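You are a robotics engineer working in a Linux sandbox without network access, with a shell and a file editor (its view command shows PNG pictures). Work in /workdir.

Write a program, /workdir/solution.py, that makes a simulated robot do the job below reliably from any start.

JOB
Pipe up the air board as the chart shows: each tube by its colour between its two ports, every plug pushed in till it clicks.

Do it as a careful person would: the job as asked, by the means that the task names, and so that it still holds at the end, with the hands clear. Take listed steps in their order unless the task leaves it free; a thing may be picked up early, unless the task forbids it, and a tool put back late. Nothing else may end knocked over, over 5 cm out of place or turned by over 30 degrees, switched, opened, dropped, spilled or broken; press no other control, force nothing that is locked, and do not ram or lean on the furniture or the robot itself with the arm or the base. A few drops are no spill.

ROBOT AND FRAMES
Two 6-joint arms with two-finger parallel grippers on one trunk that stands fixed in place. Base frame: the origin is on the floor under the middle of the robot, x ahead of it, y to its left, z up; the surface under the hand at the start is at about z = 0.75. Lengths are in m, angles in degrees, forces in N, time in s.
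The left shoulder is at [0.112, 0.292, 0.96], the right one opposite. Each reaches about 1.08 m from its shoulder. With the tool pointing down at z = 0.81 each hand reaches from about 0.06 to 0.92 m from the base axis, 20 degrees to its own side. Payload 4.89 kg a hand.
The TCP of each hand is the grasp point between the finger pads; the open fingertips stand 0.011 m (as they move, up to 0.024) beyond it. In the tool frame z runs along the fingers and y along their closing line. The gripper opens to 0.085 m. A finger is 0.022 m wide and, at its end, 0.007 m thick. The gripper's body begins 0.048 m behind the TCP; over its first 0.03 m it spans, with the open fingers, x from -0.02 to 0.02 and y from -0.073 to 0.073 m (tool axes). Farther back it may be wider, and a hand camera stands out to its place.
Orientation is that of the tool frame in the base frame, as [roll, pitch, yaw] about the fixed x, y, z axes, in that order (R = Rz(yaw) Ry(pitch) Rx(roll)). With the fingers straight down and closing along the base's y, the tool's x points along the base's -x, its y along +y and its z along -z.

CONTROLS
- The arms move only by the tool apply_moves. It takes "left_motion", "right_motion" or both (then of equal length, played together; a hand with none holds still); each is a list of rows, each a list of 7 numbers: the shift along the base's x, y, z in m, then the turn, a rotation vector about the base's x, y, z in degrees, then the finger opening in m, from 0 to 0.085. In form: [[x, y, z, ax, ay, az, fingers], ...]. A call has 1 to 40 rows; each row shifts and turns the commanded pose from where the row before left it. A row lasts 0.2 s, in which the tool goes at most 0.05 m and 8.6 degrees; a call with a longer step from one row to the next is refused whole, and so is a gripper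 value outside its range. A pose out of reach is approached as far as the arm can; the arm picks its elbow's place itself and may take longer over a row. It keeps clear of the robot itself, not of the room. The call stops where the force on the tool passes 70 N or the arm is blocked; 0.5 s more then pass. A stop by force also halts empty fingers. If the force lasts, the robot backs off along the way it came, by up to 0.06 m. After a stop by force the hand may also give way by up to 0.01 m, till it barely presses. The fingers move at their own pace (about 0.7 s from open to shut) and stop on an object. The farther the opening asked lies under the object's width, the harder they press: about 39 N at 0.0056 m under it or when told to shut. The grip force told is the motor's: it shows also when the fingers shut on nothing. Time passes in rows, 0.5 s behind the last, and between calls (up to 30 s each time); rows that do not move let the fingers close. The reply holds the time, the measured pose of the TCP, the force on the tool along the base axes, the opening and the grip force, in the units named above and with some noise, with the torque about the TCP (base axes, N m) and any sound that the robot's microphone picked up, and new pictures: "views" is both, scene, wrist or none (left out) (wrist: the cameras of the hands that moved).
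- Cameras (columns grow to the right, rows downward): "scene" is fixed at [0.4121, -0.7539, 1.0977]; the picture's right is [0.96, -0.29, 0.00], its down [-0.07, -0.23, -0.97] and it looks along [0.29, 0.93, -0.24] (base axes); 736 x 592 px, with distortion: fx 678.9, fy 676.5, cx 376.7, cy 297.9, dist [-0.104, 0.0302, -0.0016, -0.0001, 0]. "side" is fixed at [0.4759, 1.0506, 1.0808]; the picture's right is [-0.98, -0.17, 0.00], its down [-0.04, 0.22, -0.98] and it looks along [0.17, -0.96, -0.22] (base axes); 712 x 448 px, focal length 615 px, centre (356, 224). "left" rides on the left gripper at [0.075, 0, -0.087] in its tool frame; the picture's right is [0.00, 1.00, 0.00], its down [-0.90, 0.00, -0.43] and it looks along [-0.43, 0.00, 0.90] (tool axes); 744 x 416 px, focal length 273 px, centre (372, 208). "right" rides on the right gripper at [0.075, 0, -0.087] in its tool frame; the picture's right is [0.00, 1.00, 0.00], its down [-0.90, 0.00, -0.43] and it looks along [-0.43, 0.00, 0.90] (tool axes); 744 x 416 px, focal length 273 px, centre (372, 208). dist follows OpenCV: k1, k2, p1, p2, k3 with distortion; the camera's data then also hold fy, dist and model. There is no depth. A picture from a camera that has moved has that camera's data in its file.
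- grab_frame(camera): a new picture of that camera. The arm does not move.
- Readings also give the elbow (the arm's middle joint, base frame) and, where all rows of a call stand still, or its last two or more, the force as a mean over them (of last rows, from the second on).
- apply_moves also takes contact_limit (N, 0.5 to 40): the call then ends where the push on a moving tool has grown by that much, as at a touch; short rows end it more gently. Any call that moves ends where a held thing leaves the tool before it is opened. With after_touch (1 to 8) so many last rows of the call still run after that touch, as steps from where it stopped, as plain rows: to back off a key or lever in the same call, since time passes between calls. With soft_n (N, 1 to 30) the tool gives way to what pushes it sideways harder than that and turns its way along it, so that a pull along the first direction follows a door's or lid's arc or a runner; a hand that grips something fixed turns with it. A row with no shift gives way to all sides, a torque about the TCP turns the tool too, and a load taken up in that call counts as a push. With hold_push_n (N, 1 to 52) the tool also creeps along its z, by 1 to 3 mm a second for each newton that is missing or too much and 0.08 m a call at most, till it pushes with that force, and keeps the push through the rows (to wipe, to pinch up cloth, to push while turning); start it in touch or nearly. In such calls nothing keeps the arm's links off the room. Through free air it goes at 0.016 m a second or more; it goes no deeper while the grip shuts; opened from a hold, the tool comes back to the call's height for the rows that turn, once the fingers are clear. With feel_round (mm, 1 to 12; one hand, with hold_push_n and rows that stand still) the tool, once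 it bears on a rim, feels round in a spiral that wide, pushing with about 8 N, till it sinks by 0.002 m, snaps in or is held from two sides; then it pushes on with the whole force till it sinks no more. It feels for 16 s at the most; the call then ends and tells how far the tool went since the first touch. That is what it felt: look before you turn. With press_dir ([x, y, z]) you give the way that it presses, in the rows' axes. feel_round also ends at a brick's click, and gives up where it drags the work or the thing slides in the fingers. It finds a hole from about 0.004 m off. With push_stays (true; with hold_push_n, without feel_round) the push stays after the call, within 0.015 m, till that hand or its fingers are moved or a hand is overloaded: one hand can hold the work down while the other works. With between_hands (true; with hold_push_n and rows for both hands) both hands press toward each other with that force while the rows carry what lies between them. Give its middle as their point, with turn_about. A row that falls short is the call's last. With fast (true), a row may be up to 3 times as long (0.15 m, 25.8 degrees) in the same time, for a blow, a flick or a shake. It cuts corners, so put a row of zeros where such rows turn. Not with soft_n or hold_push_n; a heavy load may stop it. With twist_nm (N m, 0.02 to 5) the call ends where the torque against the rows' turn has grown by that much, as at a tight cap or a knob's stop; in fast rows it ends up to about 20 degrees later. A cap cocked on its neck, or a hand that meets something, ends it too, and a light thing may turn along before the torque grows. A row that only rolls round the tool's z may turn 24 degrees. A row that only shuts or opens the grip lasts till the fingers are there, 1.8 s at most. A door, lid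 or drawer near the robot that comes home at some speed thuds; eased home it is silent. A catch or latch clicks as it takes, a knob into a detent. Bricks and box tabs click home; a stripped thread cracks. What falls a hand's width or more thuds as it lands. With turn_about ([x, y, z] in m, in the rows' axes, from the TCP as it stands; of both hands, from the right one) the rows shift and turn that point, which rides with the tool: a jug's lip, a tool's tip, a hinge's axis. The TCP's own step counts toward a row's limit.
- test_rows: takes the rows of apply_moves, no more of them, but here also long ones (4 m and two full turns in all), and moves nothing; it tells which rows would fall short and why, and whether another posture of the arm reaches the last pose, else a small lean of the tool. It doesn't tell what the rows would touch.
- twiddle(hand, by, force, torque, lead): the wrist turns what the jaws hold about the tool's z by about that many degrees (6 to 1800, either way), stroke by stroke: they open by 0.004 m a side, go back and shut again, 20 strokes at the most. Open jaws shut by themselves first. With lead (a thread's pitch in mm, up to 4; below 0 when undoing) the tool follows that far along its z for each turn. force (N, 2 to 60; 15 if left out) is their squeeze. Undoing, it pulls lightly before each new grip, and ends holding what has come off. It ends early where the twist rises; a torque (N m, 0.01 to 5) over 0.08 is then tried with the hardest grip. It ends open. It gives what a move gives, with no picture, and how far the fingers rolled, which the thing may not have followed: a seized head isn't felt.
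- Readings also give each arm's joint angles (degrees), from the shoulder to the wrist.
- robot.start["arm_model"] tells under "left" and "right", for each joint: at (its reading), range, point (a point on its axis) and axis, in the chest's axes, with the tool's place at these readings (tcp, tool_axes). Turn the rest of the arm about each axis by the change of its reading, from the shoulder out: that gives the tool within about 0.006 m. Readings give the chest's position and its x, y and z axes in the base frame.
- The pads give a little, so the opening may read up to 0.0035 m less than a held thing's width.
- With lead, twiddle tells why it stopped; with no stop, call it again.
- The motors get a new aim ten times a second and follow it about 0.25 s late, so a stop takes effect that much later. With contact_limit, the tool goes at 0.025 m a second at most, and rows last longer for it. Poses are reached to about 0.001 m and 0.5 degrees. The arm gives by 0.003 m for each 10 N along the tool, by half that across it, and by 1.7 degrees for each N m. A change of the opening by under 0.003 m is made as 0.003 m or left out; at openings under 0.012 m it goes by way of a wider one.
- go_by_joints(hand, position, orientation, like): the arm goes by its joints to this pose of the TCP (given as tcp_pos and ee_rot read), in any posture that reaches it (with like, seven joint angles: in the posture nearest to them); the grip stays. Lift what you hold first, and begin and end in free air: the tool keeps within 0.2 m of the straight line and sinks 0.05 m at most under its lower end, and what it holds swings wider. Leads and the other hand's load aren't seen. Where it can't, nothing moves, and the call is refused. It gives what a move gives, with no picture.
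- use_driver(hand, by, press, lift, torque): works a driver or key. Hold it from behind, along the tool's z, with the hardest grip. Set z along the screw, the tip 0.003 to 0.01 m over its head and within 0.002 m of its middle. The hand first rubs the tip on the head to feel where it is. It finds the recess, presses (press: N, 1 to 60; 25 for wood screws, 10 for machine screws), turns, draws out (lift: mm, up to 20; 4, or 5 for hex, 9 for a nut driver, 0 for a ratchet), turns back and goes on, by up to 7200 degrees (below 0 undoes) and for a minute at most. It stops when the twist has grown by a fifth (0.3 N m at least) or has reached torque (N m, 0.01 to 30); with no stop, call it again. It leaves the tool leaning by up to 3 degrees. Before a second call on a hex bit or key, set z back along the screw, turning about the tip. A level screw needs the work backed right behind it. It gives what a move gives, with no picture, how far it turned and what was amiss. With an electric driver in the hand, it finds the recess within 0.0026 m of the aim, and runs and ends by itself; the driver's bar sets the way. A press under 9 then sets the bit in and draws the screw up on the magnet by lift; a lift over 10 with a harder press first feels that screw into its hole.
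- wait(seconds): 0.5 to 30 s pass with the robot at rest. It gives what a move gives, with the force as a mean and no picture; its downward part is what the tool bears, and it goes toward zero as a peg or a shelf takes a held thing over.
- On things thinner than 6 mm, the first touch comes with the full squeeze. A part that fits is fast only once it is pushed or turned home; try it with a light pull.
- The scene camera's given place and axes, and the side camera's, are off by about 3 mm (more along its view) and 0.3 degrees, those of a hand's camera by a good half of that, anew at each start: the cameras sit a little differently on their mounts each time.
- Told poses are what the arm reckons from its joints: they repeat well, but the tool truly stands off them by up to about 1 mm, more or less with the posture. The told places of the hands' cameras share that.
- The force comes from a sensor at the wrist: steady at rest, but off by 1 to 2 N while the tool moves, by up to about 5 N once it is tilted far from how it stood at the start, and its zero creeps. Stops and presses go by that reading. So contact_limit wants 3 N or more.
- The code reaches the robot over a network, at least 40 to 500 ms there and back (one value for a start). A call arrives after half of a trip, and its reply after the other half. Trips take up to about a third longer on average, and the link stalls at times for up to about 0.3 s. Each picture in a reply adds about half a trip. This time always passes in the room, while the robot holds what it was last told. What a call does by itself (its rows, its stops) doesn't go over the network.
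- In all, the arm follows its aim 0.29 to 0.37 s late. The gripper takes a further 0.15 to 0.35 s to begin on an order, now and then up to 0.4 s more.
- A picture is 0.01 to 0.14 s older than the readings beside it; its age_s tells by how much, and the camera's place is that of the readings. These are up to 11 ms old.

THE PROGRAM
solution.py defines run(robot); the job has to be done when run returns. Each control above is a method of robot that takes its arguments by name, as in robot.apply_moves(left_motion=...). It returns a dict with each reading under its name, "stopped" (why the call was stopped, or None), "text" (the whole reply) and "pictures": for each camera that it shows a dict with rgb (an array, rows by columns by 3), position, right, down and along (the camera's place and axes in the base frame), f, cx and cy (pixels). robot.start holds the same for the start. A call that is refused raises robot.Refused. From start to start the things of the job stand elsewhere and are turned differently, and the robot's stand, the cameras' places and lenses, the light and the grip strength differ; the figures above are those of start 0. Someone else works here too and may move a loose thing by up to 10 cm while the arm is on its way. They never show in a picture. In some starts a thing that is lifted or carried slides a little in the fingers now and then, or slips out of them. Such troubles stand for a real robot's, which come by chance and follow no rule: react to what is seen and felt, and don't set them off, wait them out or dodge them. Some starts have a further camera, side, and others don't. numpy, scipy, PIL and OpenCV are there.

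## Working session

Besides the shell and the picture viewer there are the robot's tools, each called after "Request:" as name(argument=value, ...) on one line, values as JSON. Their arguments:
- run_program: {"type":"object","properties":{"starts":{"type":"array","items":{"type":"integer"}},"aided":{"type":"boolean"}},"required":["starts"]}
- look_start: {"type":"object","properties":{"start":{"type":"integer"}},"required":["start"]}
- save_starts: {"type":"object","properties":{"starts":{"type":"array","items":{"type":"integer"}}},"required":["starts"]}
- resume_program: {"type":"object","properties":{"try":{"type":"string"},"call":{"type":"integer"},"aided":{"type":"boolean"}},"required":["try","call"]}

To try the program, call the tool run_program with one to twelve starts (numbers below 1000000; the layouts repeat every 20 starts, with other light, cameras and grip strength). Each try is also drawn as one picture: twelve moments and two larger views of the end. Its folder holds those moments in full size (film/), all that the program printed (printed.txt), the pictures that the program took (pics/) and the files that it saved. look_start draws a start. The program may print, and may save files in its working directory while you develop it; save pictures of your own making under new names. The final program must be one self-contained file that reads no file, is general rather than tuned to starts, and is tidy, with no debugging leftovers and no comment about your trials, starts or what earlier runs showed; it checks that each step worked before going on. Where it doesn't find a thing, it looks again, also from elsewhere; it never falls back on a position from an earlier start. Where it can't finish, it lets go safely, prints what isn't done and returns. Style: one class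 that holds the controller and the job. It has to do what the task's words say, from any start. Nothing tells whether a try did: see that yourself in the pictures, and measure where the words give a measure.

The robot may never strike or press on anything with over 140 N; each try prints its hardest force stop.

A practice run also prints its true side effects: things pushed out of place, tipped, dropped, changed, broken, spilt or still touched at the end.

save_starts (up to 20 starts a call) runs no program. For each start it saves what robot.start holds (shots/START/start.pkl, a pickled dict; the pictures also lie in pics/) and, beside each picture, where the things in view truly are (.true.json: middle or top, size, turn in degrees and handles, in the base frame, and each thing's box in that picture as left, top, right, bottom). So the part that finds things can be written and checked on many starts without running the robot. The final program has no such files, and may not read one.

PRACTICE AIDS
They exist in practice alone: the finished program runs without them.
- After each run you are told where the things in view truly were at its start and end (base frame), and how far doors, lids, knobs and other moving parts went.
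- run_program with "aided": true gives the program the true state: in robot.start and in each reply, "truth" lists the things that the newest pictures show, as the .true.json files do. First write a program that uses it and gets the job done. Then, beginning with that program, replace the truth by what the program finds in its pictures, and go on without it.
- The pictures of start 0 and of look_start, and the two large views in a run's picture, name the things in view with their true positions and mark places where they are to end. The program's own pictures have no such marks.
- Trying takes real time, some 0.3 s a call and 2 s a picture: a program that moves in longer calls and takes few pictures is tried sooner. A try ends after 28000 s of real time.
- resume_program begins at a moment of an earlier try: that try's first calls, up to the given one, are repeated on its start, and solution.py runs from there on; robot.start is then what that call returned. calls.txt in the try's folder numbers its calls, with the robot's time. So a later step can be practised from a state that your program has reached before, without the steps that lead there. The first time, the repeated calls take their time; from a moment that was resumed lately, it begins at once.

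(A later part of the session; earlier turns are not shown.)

```bash
cd /workdir && sed -n 400,720p solution.py
```

```text
            total = sum(wide[i:i + rows, j:j + columns] for i, j in steps)
            if total.max() > best[0]:
                best = (total.max(), steps + np.unravel_index(total.argmax(), total.shape))
        rings = best[1]
        padded, basis = np.pad(match, 4), np.column_stack([plan, np.ones(len(plan))])
        for _ in range(2):
            found = [(i - 4, j - 4) + np.array(divmod(padded[i:i + 9, j:j + 9].argmax(), 9))
                     for i, j in np.clip(np.round(rings).astype(int), 0, np.array(match.shape) - 1)]
            rings = basis @ np.linalg.lstsq(basis, np.array(found), rcond=None)[0]
        return rings

    def read_diagram(self, view):
        """The (colour, port, port) of each line that plainly shows on the chart in a view."""
        foot, top = self.at(*CHART_FOOT), self.at(*CHART_TOP)
        grid = plane_grid((foot + top) / 2, unit(foot - top), heading(self.yaw - 90), (0.16, 0.24), 0.001)
        image = np.log(colours_at(view, grid) + 10)
        rings = self.diagram_rings(image)
        (low, left), (high, right) = rings.min(0).astype(int), rings.max(0).astype(int)
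        paper = np.percentile(image[max(low, 0):high, max(left, 0):right], 75, axis=(0, 1))
        lines = []
        for (a, start), (b, end) in combinations(zip(PORTS, rings), 2):
            points = np.linspace(start, end, int(np.linalg.norm(end - start)))
            points = points[np.linalg.norm(points[:, None] - rings, axis=-1).min(1) > 11.5]
            if len(points) < 12:
                continue
            across = unit(end - start)[::-1] * (1, -1)
            strips = (points + np.array([0, -5.5, 5.5])[:, None, None] * across).astype(np.float32)
            line, *sides = cv2.remap(image, strips[..., 1], strips[..., 0], cv2.INTER_LINEAR)
            contrast = np.min([np.linalg.norm(line - side, axis=-1) for side in sides], 0)
            lines.append((np.percentile(contrast, 30), colour_name(2.5 * (np.median(line, 0) - paper)), a, b))
        return {line[1:] for line in lines if line[0] > 0.13}

    def read_chart(self):
        """Reads the chart till two views agree on one line for every port."""
        readings = []
        for place in ((0.0, 0.12, 0.26, 52), (0.05, 0.12, 0.22, 60), (-0.08, 0.14, 0.3, 50), (0.0, 0.2, 0.2, 60)):
            views = self.move({hand: [self.lookout(hand, *place)] for hand in HANDS}, look=True)
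            for links in map(self.read_diagram, views.values()):
                if links in readings and sorted(name for _, *ends in links for name in ends) == sorted(PORTS):
                    return links
                readings.append(links)
        raise Trouble("the chart could not be read")

    # ---------------------------------------------------------- seeing plugs

    @staticmethod
    def spot_plugs(view, middle, first, second, half, angles):
        """(score, colour, plug) for plugs in or near a plane, best first; angles count from its first direction."""
        step, rim = 0.001, 31
        grid = plane_grid(middle, first, second, np.add(half, rim * step), step)
        image = np.log(cv2.GaussianBlur(colours_at(view, grid), (0, 0), 0.8) + 10)
        size = lambda difference: np.sqrt(np.einsum("...k,...k", difference, difference))
        darkest = image.min(-1)
        likely = cv2.dilate(darkest, np.ones((15, 15))) - darkest > 0.45
        likely = cv2.dilate(likely.astype(np.uint8), np.ones((33, 33))) > 0
        likely &= (image.max(-1) - darkest < 0.5) & in_sight(view, grid)
        rows, columns = np.argwhere(likely[rim:-rim, rim:-rim]).T + rim
        best, best_angle, tints = np.zeros(darkest.shape), np.zeros(darkest.shape), np.zeros(image.shape)
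        for angle in angles:
            cos, sin = heading(angle)[:2]

            def at(along, across=0.0, source=image):
                return source[i + round(along * cos - across * sin), j + round(along * sin + across * cos)]

            i, j = rows, columns
            dim = np.maximum(at(-15, 0, darkest), at(-23, 0, darkest))
            keep = np.minimum(at(-7, 0, darkest), at(7, 0, darkest)) - dim > 0.35
            i, j = rows[keep], columns[keep]
            sleeve = [at(along, across) for along in (-7, 0, 7) for across in (-3, 3)]
            white = sum(sleeve) / len(sleeve)
            tube, stem = (at(-19) + at(-23) + at(-27)) / 3, (at(17) + at(20) + at(23)) / 3
            score = ramp(sum(size(part - white) for part in sleeve) / len(sleeve), 0.6, 0.05)
            score *= ramp(size(stem - white), 1.6, 0.7)
            score *= np.tanh(np.minimum(size(tube - at(-23, 7)), size(tube - at(-23, -7))) / 0.6)
            score *= np.tanh(size(at(-15) - at(-8)) / 1.2) * np.tanh(size(at(-15, 3) + at(-15, -3) - 2 * white) / 2)
            score *= 0.2 + 0.8 * np.tanh(np.minimum(size(stem - at(20, 7)), size(stem - at(20, -7))) / 0.25)
            score *= 0.6 + 0.4 * np.tanh((size(white - at(0, 9.5)) + size(white - at(0, -9.5))) / 0.6)
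            better = score > best[i, j]
            where = i[better], j[better]
            best[where], best_angle[where] = score[better], angle
            tints[where] = ((at(-15) + tube) / 2 - white)[better]
        found = []
        for where in map(tuple, peaks(best, 0.08, 21, 24)):
            nose = heading(best_angle[where])[:2] @ np.array([first, second])
            found.append((best[where], colour_name(tints[where]), Plug(grid[where], nose)))
        return found

    @staticmethod
    def outline(view, middles, noses, girths):
        """For each guess, points on the edges of a plug and the directions across those edges."""
        sight = unit(view["origin"] - middles)
        sideways = unit(np.cross(noses, sight))
        facing = np.cross(sideways, noses)
        toward = np.sign((noses * sight).sum(-1))[:, None, None]
        middles, noses, sideways, facing, girths = (v[:, None] for v in (middles, noses, sideways, facing, girths))
        share = np.linspace(0, 1, 5)[None, :, None]
        edges = []
        # The flanks of the stem, of the sleeve's two halves and of the tube.
        for radius, start, end in ((STEM_RADIUS, SLEEVE_FRONT + 0.004, TIP - 0.002),
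                                   (SLEEVE_RADIUS, 0.002, SLEEVE_FRONT - 0.001),
                                   (SLEEVE_RADIUS, SLEEVE_BACK + 0.003, -0.002),
                                   (STEM_RADIUS, COLLAR_END - 0.009, COLLAR_END - 0.004)):
            axis = middles + noses * (start + share * (end - start))
            edges += [(axis + sign * (radius + girths) * sideways, sideways) for sign in (-1, 1)]
        # The rims of the tip, of the sleeve's shoulder and of the collar.
        for along, radius, near, arc in ((TIP, STEM_RADIUS - 0.0006, -toward, 40),
                                         (SLEEVE_FRONT, SLEEVE_RADIUS, 1, 25), (SLEEVE_BACK, COLLAR_RADIUS, 1, 40)):
            angle = np.radians(arc * (2 * share - 1))
            rim = radius * (near * np.cos(angle) * facing + np.sin(angle) * sideways)
            edges.append((middles + noses * along + rim, noses))
        points = np.stack([points for points, _ in edges], 1)
        return points, np.stack([np.broadcast_to(across, points[:, 0].shape) for _, across in edges], 1)

    def outline_score(self, view, guesses, blur):
        """How well each guess's outline lies on edges of the picture: about 1 for a perfect match."""
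        slopes = view.setdefault("slopes", {})
        if blur not in slopes:
            smooth = cv2.GaussianBlur(np.log(view["image"] + 20), (0, 0), blur)
            slopes[blur] = [cv2.Sobel(smooth, cv2.CV_32F, dx, 1 - dx, ksize=1, scale=blur + 0.7) for dx in (1, 0)]
        points, across = self.outline(view, *guesses)
        pixels = project(view, points)
        normals = unit(project(view, points + 1e-4 * across) - pixels)
        where = pixels.reshape(len(pixels), -1, 2).astype(np.float32)
        slope = sum(cv2.remap(image, where, None, cv2.INTER_CUBIC).reshape(*pixels.shape[:-1], 3) * normals[..., [k]]
                    for k, image in enumerate(slopes[blur]))
        strength = np.linalg.norm(slope.mean(2), axis=-1)
        return np.log1p(strength / 0.15).mean(1) / 1.5

    def fit_plug(self, views, plug, shifts, swings):
        """Fits a plug to the edges in views; shifts (m) and swings of its nose span how far it may be off."""
        random = np.random.default_rng(0)
        shifts, swings = (np.reshape(span, (-1, 3)) for span in (shifts, swings))
        count = len(shifts) + len(swings) + 1
        mean, spread = np.zeros(count), np.eye(count)
        for blur in (2.0, 2.0, 2.0, 1.2, 1.2, 1.2, 0.7, 0.7, 0.7, 0.7):
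            tries = mean + random.standard_normal((120 * count, count)) @ spread.T
            middles = plug.middle + tries[:, :len(shifts)] @ shifts
            noses = unit(plug.nose + tries[:, len(shifts):-1] @ swings)
            girths = 0.0004 * np.tanh(tries[:, -1:]) - 0.0003
            scores = np.mean([self.outline_score(view, (middles, noses, girths), blur) for view in views], 0)
            best = np.argsort(0.002 * (tries ** 2).sum(1) - scores)[:12 * count]
            mean = tries[best].mean(0)
            spread = np.linalg.cholesky(np.atleast_2d(np.cov(tries[best].T)) * 1.2 + 0.03 * spread @ spread.T)
        return Plug(middles[best].mean(0), unit(noses[best].mean(0))), scores[best].mean()

    def sight_plug(self, view, colour, guess, span, angles, plausible):
        """The plausible plug of this colour that shows best within span of a guess, or None."""
        sight = unit(guess.middle - view["origin"])
        across = unit(np.cross(guess.nose, sight))
        shifts = [0.0015 * across, 0.0015 * np.cross(sight, across), 0.008 * sight]
        best = (0.75, None)
        for farther in (-0.6 * span, 0, 0.7 * span):
            spots = self.spot_plugs(view, guess.middle + farther * sight, guess.nose, across, (span, span), angles)
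            for score, _, plug in [spot for spot in spots if spot[1] == colour][:5]:
                fitted, match = self.fit_plug([view], plug, shifts, 0.06 * across)
                match += 0.4 * score - 0.15 * np.linalg.norm(fitted.middle - guess.middle) / max(span, 0.05)
                if match > best[0] and plausible(fitted) and in_sight(view, fitted.middle - 0.016 * fitted.nose):
                    best = (match, fitted)
        return best[1]

    @staticmethod
    def cross_sights(sights, guess):
        """The plug where the lines of sight meet, and the widest gap by which one of them misses it."""
        rays = [unit(plug.middle - view["origin"]) for view, plug in sights]
        flat = [np.eye(3) - np.outer(ray, ray) for ray in rays]
        pull = 0.002 * np.eye(3)
        middle = np.linalg.solve(sum(flat) + pull, pull @ sights[-1][1].middle
                                 + sum(part @ view["origin"] for part, (view, _) in zip(flat, sights)))
        normals = [unit(np.cross(ray, plug.nose)) for ray, (_, plug) in zip(rays, sights)]
        nose = np.linalg.solve(sum(np.outer(normal, normal) for normal in normals) + 10 * pull, guess.nose)
        gap = max(np.linalg.norm(part @ (middle - view["origin"])) for part, (view, _) in zip(flat, sights))
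        return Plug(middle, unit(nose)), gap

    def locate(self, hand, colour, guess, station, span, angles, plausible):
        """Looks at a plug from either side and from straight ahead, till three views agree on its place; or None."""
        plug, sights, misses, last = guess, [], 0, None
        sides = cycle((1, -1, 0))
        side = next(sides)
        for _ in range(18):
            view = self.move({hand: [station(plug, side)]}, look=True)[hand] if last is None else self.glance(hand)
            seen = self.sight_plug(view, colour, plug, span, angles, plausible)
            if seen is None:
                plug, sights, misses, last, side = guess, [], misses + 1, None, next(sides)
                if misses > 2:
                    break
                continue
            if not sights and self.held:
                pixel = project(view, seen.middle)
                moving, last = last is None or np.linalg.norm(pixel - last) > 1.2, pixel
                if moving:
                    continue
            sights, last, side = sights + [(view, seen)], None, next(sides)
            plug, gap = self.cross_sights(sights, plug)
            if gap > 0.0012 or np.linalg.norm(plug.middle - seen.middle) > 0.03:
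                plug, sights = guess, []
            elif len(sights) == 3:
                swings = 0.03 * np.linalg.svd(plug.nose[None])[2][1:]
                return self.fit_plug([view for view, _ in sights], plug, 0.0005 * np.eye(3), swings)[0]
        return None

    # -------------------------------------------------------- getting a tube

    def held_plug(self, hand):
        place, axes = self.pose(hand)
        return Plug(place + axes @ self.held[hand].middle, axes @ self.held[hand].nose)

    def holding(self, hand, point, azimuth, tilt=0.0, along=TIP):
        """The pose that has a spot along the held plug at a point, its nose tilted from down toward an azimuth."""
        middle, nose = self.held[hand]
        slant = np.degrees(np.arctan2(nose[0], nose[2]))
        axes = self.lean(azimuth, slant - tilt) if slant > 0 else self.lean(azimuth + 180, slant + tilt)
        return point - axes @ (middle + along * nose), axes

    @staticmethod
    def grasp_pose(plug, closing, slant, depth):
        """The pose that has a plug this far beyond the TCP, at a slant to the fingers."""
        y = unit(closing - (closing @ plug.nose) * plug.nose)
        z = turn(y, -slant) @ plug.nose
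        return plug.middle - depth * z, np.stack([np.cross(y, z), y, z], 1)

    def close_on(self, hand, plug):
        """Shuts the fingers on a plug and notes where it sits between them."""
        self.grip(0.0, hand)
        if not 0.0095 < self.now[f"{hand}_gripper_width"] < 0.0145:
            raise Trouble(f"the {hand} hand did not get the plug's sleeve")
        place, axes = self.pose(hand)
        self.held[hand] = Plug((plug.middle - place) @ axes * (1, 0, 1), unit(plug.nose @ axes * (1, 0, 1)))

    def let_go(self, hand, opening):
        self.held.pop(hand, None)
        self.ready.discard(hand)
        self.grip(opening, hand)

    def lookout(self, hand, x, y, z, tilt=0):
        return self.at(x, SIDE[hand] * y, z), self.lean(180, tilt)

    def home(self, hand):
        return self.lookout(hand, *LOOKOUTS[0][:2], CLEAR_HEIGHT)

    def loose_plugs(self, view, colour, middle):
        """(merit, plug) for the plugs of a colour that lie round a point, clear of the board's blocks."""
        found = []
        spots = self.spot_plugs(view, middle, heading(0), heading(90), (0.14, 0.2), range(0, 360, 10))
        for score, _, plug in [spot for spot in spots if spot[1] == colour][:6]:
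            x, y, _ = self.on_board(plug.middle)
            if abs(y) < 0.18 and -0.165 < x < 0.12:
                continue
            across = np.cross(plug.nose, UP)
            plug, match = self.fit_plug([view], plug, [0.001 * across, 0.001 * plug.nose], 0.06 * across)
            misses = sum(np.linalg.norm(plug.middle - place) < 0.015 for place in self.missed)
            found.append((score * match * 0.5 ** misses, plug))
        return found

    def find_tube(self, colour):
        """A loose plug of this colour: the plainest, or the nearest to where a tube was lost."""
        self.jaws.update({hand: 0.023 for hand in HANDS})
        places = list(LOOKOUTS)
        if self.lost is not None:
            x, y, _ = self.on_board(self.lost)
            places.sort(key=lambda place: np.hypot(place[0] - x, place[1] - abs(y)))
        found = []
        for x, y, z in places:
            views = self.move({hand: [self.lookout(hand, x, y, z)] for hand in HANDS}, look=True)
            for hand, view in views.items():
                found += self.loose_plugs(view, colour, self.at(x - 0.03, SIDE[hand] * y, SLEEVE_RADIUS))
            plain = [plug for merit, plug in found if merit > 0.38]
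            if plain and self.lost is not None:
                return min(plain, key=lambda plug: np.linalg.norm((plug.middle - self.lost)[:2]))
            if any(merit > 0.7 for merit, _ in found):
                break
        if not found:
            raise Trouble(f"no loose {colour} tube was found")
        return max(found, key=lambda spot: spot[0])[1]

    def pick(self, colour, plug):
        """Picks a lying plug up from above, with the hand on its side."""
        hand = "left" if self.on_board(plug.middle)[1] > 0 else "right"
        slant = 90 if plug.nose @ heading(self.yaw) < 0.3 else -90

        def closing(plug):
            return np.sign(slant) * unit(np.cross(plug.nose, UP))

        def station(plug, side):
            level = Plug(plug.middle, unit(plug.nose * (1, 1, 0)))
            place, axes = self.grasp_pose(level, closing(level), slant, 0.11 if side else 0.07)
            return place + 0.05 * side * SIDE[hand] * axes[:, 1], axes

        def lying(plug):
            return abs(self.on_board(plug.middle)[2] - SLEEVE_RADIUS) < 0.03

        self.move({hand: [station(plug, 1)], OTHER[hand]: [self.home(OTHER[hand])]})
        self.missed.append(plug.middle)
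        plug = self.locate(hand, colour, plug, station, 0.02, range(-12, 13, 6), lying)
        if plug is None or abs(plug.nose[2]) > 0.5:
            raise Trouble(f"no {colour} plug lies where one seemed to be")
        line = closing(plug)
        x, y, _ = self.on_board(plug.middle)
        if abs(y) < 0.225 and -0.2 < x < 0.16:
            # Close to the board the hand leans outward, so that its knuckles clear the blocks.
            line = line - 0.11 * UP * (line @ heading(self.yaw + 90 * np.sign(y)))
        reply = self.move({hand: [self.grasp_pose(plug, line, slant, 0.033)]}, step=0.005, contact_limit=5)
        if not reply["stopped"]:
            reply = self.move({hand: [self.grasp_pose(plug, line, slant, 0.014)]}, step=0.003, contact_limit=4)
        place, axes = self.pose(hand)
        if (plug.middle - place) @ axes[:, 2] > 0.0225:
            raise Trouble(f"something is in the way of the {colour} plug")
        if reply["stopped"]:
            self.move({hand: [(place + 0.001 * UP, axes)]})
        self.close_on(hand, plug)
        self.missed.pop()

    def withdraw(self):
        """Brings the tube that one hand holds to the free strip in front of the board."""
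        (hand,) = self.held
        side = SIDE[hand]
        place, axes = self.pose(hand)
        x, y, z = self.on_board(place)
        in_lane = abs(y) > 0.19 and x < -0.1 and z < 0.05 and self.held_plug(hand).nose @ heading(self.yaw) < -0.95
        if in_lane:
            way = [(self.at(-0.2, y, 0.22), axes), (self.at(-0.3, y, 0.29), axes)]
        else:
```

```bash
cd /workdir && sed -n 720,1060p solution.py
```

```text
        else:
            # With the plug level, its tube hangs down clear of the hand.
            tilt = -60 if abs(self.held[hand].nose[2]) > 0.5 else 0
            way = [(self.at(x, y, 0.42), axes), (self.at(-0.3, side * 0.2, 0.42), self.lean(180, tilt))]
        aside = self.at(HANDOVER_X, -side * 0.24, 0.22), self.lean(180 + side * 55, 20)
        self.move({hand: [(place + 0.04 * UP, axes)] + way, OTHER[hand]: [self.aim[OTHER[hand]], aside]})

    def hang(self, taker):
        """Lets a plug hang free in front of the taker, which lets go of it if it has it; returns where it hangs."""
        holder = OTHER[taker]
        side = SIDE[holder]
        steep = abs(self.held[holder].nose[2]) > 0.5
        (y, z, tilt), (free_y, free_z, free_tilt) = HANGING[bool(steep)]
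        free = Plug(self.at(HANDOVER_X, -side * free_y, free_z), turn(heading(self.yaw), -side * free_tilt) @ -UP)
        ways = {holder: [self.holding(holder, self.at(HANDOVER_X, side * y, z), 180 - side * 90, tilt, 0)]}
        if taker not in self.held:
            self.move(ways)
            return free
        grip = self.held[taker].nose
        tilt = free_tilt if abs(grip[2]) > 0.5 else 45
        place, axes = self.holding(taker, free.middle + 0.015 * UP, 180 + side * 90, tilt, 0)
        self.move({**ways, taker: [(place, axes)]}, step=0.03)
        self.let_go(taker, 0.04)
        back = place - 0.07 * axes[:, 2]
        # A wrist that faces the other way has to turn back by way of the middle of its range.
        self.move({taker: [(back, axes)] + ([(back + 0.03 * UP, self.lean(180, 0))] if grip[0] < 0 else [])})
        return free

    def hanging_plug(self, hand, colour, guess):
        """The plug that hangs from the other hand; one on a bent tube is looked for from farther back."""
        def station(plug, side, tilt=20, distance=0.09):
            axes = self.lean(180 - SIDE[hand] * (90 + side * 35), tilt)
            return plug.middle - distance * axes[:, 2], axes

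        def in_the_open(plug):
            """Whether the hand can get at a plug without meeting the board or the other hand."""
            x, y, z = self.on_board(plug.middle)
            return x < -0.2 and z < 0.16 and SIDE[hand] * (y - self.on_board(place)[1]) > 0.07

        place, axes = self.aim[OTHER[hand]]
        plug = self.locate(hand, colour, guess, station, 0.05, range(-24, 25, 6), in_the_open)
        if plug:
            return plug
        away = -0.04 * heading(self.yaw)
        guess = Plug(guess.middle + away + 0.04 * UP, guess.nose)
        for side in (0, 1, -1):
            views = self.move({hand: [station(guess, side, 40, 0.2)], OTHER[hand]: [(place + away, axes)]}, look=True)
            plug = self.sight_plug(views[hand], colour, guess, 0.13, range(-70, 71, 10), in_the_open)
            plug = plug and self.locate(hand, colour, plug, station, 0.05, range(-48, 49, 8), in_the_open)
            if plug:
                return plug
        raise Trouble(f"the hanging {colour} plug was not seen at rest")

    def take(self, hand, colour, guess):
        """Takes the plug that hangs from the other hand, in the grip for pushing."""
        self.jaws[hand] = 0.04
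        plug = self.hanging_plug(hand, colour, guess)
        closing = self.lean(180 - SIDE[hand] * 90, 0)[:, 1]
        self.move({hand: [self.grasp_pose(plug, closing, SLANT, depth) for depth in (0.06, GRIP_DEPTH)]}, step=0.025)
        self.close_on(hand, plug)
        self.ready.add(hand)

    def lay_down(self):
        """Lays the held tube on the free strip in front of the board."""
        taker = min(HANDS, key=lambda hand: hand in self.held)
        holder = OTHER[taker]
        self.hang(taker)
        self.move({taker: [self.home(taker)]})
        self.lost = self.at(HANDOVER_X, SIDE[holder] * 0.17, 0.015)
        self.move({holder: [self.holding(holder, self.lost, 180 - SIDE[holder] * 90, 75, 0)]}, step=0.015, swing=4)
        self.let_go(holder, 0.04)
        self.clear_hands()

    def gather(self, colour):
        """Goes on from whatever the hands hold, till each has a plug of one tube in the grip for pushing."""
        if not self.held:
            self.pick(colour, self.find_tube(colour))
            self.withdraw()
        while len(self.ready) < 2:
            taker = min(HANDS, key=lambda hand: (hand in self.held, hand in self.ready))
            self.take(taker, colour, self.hang(taker))
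        self.lost = None

    # ----------------------------------------------------- plugging a tube in

    @staticmethod
    def azimuth(name):
        """Where the wrist leans at a port: outward at the board's back and sides, else toward the robot."""
        x, y, _ = PORTS[name]
        return 180 - 90 * np.sign(y) if x > 0 or abs(y) > 0.1 else 180

    def plan(self, ends):
        """For each end, the farther first: its hand, its port, and where that hand waits with which azimuth."""
        first, second = sorted(ends, key=lambda name: -PORTS[name][0])
        (x, y, z), (x2, y2, z2) = PORTS[first], PORTS[second]
        beside = "left" if y > 0 else "right"
        if self.azimuth(first) == 180:
            hand, wait = OTHER[beside], ((x - 0.05, y + SIDE[beside] * 0.16, z + 0.05), 180 - SIDE[beside] * 80)
        else:
            hand, wait = beside, ((min(x2, x - 0.1), y2, z2 + 0.035), self.azimuth(second))
        return (hand, first, (x, y, z + 0.035), self.azimuth(first)), (OTHER[hand], second, *wait)

    def before_board(self, hand):
        return self.holding(hand, self.at(HANDOVER_X + 0.02, SIDE[hand] * 0.075, CARRY_HEIGHT), 180 - SIDE[hand] * 80)

    def tip(self, hand):
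        plug = self.held_plug(hand)
        return plug.middle + TIP * plug.nose

    def probe(self, hand, spot, azimuth):
        """Lowers the held plug's tip on a spot till it touches, making up on the way for what the arm lags."""
        place, axes = self.aim[hand] = self.pose(hand)
        self.move({hand: [(place + 0.005 * UP, axes), self.holding(hand, spot + 0.012 * UP, azimuth)]}, step=0.02)
        for height, options in ((0.005, dict(step=0.004)), (-0.009, dict(step=0.0015, contact_limit=12))):
            self.aim[hand] = self.pose(hand)
            self.move({hand: [self.holding(hand, spot + height * UP, azimuth)]}, **options)
        return self.tip(hand)

    def find_hole(self, hand, name):
        """Tries the held plug on a port and round it, till its tip sinks into the hole."""
        port, azimuth = self.ports[name], self.azimuth(name)
        rim = port[2]
        for ahead, across in PROBES:
            spot = port + np.median(self.offsets[hand], 0) + turn(UP, azimuth + self.yaw) @ (ahead, across, 0)
            for _ in range(2):
                tip = self.probe(hand, spot, azimuth)
                rim = max(rim, tip[2])
                if tip[2] < rim - 0.0035:
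                    return
                if tip[2] > rim - 0.0015:
                    break
                # The hole's chamfer has led the tip part of the way.
                spot = spot + 1.5 * (tip - spot) * (1, 1, 0)
        self.ready.discard(hand)
        raise Trouble(f"the hole of port {name} was not found")

    def straighten(self, hand, name):
        """Stands the plug upright in its hole: one that went in well off its aim has turned in the fingers."""
        felt = (self.tip(hand) - self.ports[name]) * (1, 1, 0)
        miss = (felt - np.median(self.offsets[hand], 0)) @ self.pose(hand)[1] * (1, 0, 1)
        self.offsets[hand].append(felt)
        if np.linalg.norm(miss) > 0.0013:
            middle, nose = self.held[hand]
            self.held[hand] = Plug(middle, unit(TIP * nose - miss))
            self.aim[hand] = self.pose(hand)
            self.move({hand: [self.holding(hand, self.tip(hand), self.azimuth(name))]}, step=0.0015, swing=3)

    def seat(self, hand, name):
        """Pushes the held plug straight into a port till it clicks."""
        self.find_hole(hand, name)
        self.straighten(hand, name)
        for force in (24, 32, 40):
            home = np.append(self.tip(hand)[:2], self.ports[name][2] - SEATED_DEPTH)
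            aim = home - 0.0004 * force * UP
            reply = self.move({hand: [self.holding(hand, aim, self.azimuth(name))]}, step=0.0015, contact_limit=force)
            if "snap" in str(reply.get("heard")):
                break
        else:
            self.ready.discard(hand)
            raise Trouble(f"the plug did not click into port {name}")
        if not reply["stopped"]:
            place, axes = self.pose(hand)
            self.move({hand: [(place - 0.0015 * UP, axes)]}, step=0.003)
        self.seated[name] = Seat(hand, self.holding(hand, home, self.azimuth(name)), self.held[hand])

    def way_off(self, hand, pose):
        """The way from a seated plug, along the fingers and then up between the tubes, to the hand's own side."""
        place, axes = pose
        back = place - 0.075 * axes[:, 2]
        x, y, _ = self.on_board(back - 0.02 * axes[:, 2])
        return [(back, axes), (self.at(x, y, CLEAR_HEIGHT), axes), self.home(hand)]

    def leave(self, hand):
        """Lets go of a seated plug and draws the fingers off its tube."""
        self.let_go(hand, 0.021)
        back, *rest = self.way_off(hand, self.aim[hand])
        self.move({hand: [back]}, step=0.02)
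        self.move({hand: rest})

    def connect(self, ends):
        """Carries the tube over those that are in, and plugs in one end after the other."""
        plan = self.plan(ends)
        ways = {hand: [self.before_board(hand), self.holding(hand, self.at(x, y, CARRY_HEIGHT), azimuth),
                       self.holding(hand, self.at(x, y, z), azimuth)] for hand, _, (x, y, z), azimuth in plan}
        self.move(ways, step=0.035)
        (hand, first, _, _), (other, second, waiting, facing) = plan
        self.seat(hand, first)
        self.leave(hand)
        over = self.ports[second] + 0.045 * UP
        way = [self.holding(other, over, self.azimuth(second))]
        if facing != self.azimuth(second):
            midway = self.at(PORTS[second][0] - 0.01, waiting[1] * 0.65, waiting[2])
            way.insert(0, self.holding(other, midway, (facing + 180) / 2))
        self.move({other: way}, step=0.03)
        self.seat(other, second)
        self.leave(other)

    # ---------------------------------------------------------------- the job

    def clear_hands(self):
        """Opens the hands that hold nothing and sends them to their own sides."""
        for hand in HANDS:
            if hand not in self.held:
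                if self.jaws[hand] == 0:
                    self.let_go(hand, 0.021)
                if self.on_board(self.pose(hand)[0])[2] < CLEAR_HEIGHT - 0.02:
                    self.move({hand: self.way_off(hand, self.pose(hand))[:2]}, step=0.03)
                self.move({hand: [self.home(hand)]})

    def rise(self, hands, height):
        """Lifts hands straight up, all by as much, till the lowest is at a height."""
        lift = max(height - min(self.on_board(self.pose(hand)[0])[2] for hand in hands), 0.001)
        self.move({hand: [(self.pose(hand)[0] + lift * UP, self.pose(hand)[1])] for hand in hands}, step=0.025)

    def retake(self, name, ends):
        """Takes hold of a seated plug again, as the hand had it when it clicked."""
        hand, (place, axes), plug = self.seated[name]
        if self.held:
            other, _, waiting, facing = self.plan(ends)[1]
            self.rise([other], waiting[2] + 0.04)
            self.move({other: [self.holding(other, self.at(*waiting), facing)]}, step=0.03)
        self.jaws[hand] = 0.032
        self.move({hand: self.way_off(hand, (place, axes))[1::-1]}, step=0.03)
        self.aim[hand] = self.pose(hand)
        self.move({hand: [(place, axes)]}, step=0.005, contact_limit=7)
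        self.close_on(hand, Plug(place + axes @ plug.middle, axes @ plug.nose))
        del self.seated[name]

    def bring_back(self):
        """Brings the tube that the hands hold to the front of the board."""
        if len(self.held) == 1:
            self.withdraw()
        elif any(self.on_board(self.pose(hand)[0])[0] > -0.22 for hand in self.held):
            self.rise(HANDS, CARRY_HEIGHT + 0.04)
            self.move({hand: [self.before_board(hand)] for hand in HANDS}, step=0.035)

    def inspect(self):
        """Looks down on the board, and strikes off each plug whose port shows open."""
        views = self.move({hand: [self.lookout(hand, 0.0, 0.12, CLEAR_HEIGHT - 0.01)] for hand in HANDS}, look=True)
        floor = 0.8 if self.popped else 0.88
        out = [name for name in self.seated
               if any(self.port_pixel(view, self.ports[name], floor) is not None for view in views.values())]
        if self.popped and not out:
            out = list(self.seated)[-2:-1]
        self.popped = False
        for name in out:
            print(f"the plug has come out of port {name}")
            del self.seated[name]
        self.clear_hands()

    def open_links(self):
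        return [link for link in self.links if not set(link[1:]) <= set(self.seated)]

    def fit_next(self, afresh):
        """Goes on with the first tube that is not in yet; a half-fitted one is taken out and fitted anew."""
        colour, *ends = self.open_links()[0]
        for name in set(ends) & set(self.seated):
            self.retake(name, ends)
        self.bring_back()
        self.popped = False
        if afresh and self.held:
            self.lay_down()
        self.gather(colour)
        self.connect(ends)

    def pipe_up(self):
        """Fits the tubes, those at the back first, till the pictures show all of them in."""
        self.survey()
        self.links = sorted(self.read_chart(), key=lambda link: min((-PORTS[name][0], abs(PORTS[name][1]), name)
                                                                    for name in link[1:]))
        troubles = running = 0
        while troubles < TROUBLES_ALLOWED:
            try:
                self.clear_hands()
                if self.seated and not self.held:
                    self.inspect()
                if not self.open_links():
                    return
                self.fit_next(afresh=running % 4 == 3)
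                running = 0
            except Trouble as trouble:
                print(trouble)
                troubles, running = troubles + 1, running + 1
                self.now.update(self.robot.wait(seconds=2))
                self.slipped()
        raise Trouble("too many steps failed")

    def give_up(self):
        """Lays down what the hands hold, or else lets go of it, and clears the hands."""
        try:
            self.clear_hands()
            if self.held and not any(set(ends) & set(self.seated) for _, *ends in self.open_links()):
                self.bring_back()
                self.lay_down()
        except Trouble as trouble:
            print(trouble)
        try:
            self.held.clear()
            self.clear_hands()
        except Trouble as trouble:
            print(trouble)

    def work(self):
        try:
            self.pipe_up()
            print("every tube is in")
        except Trouble as trouble:
            print(trouble)
            if self.links:
                self.give_up()
            undone = ", ".join(f"{colour} {a}-{b}" for colour, a, b in self.open_links())
            print(f"not done: {undone if self.links else 'any of the tubes'}")


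def run(robot):
    AirBoardJob(robot).work()
```

```bash
cd /workdir && cp solution.py dev/sol_024.py && md5sum solution.py
```

```text
825daa52f3356086bd46006cbede934b  solution.py
```

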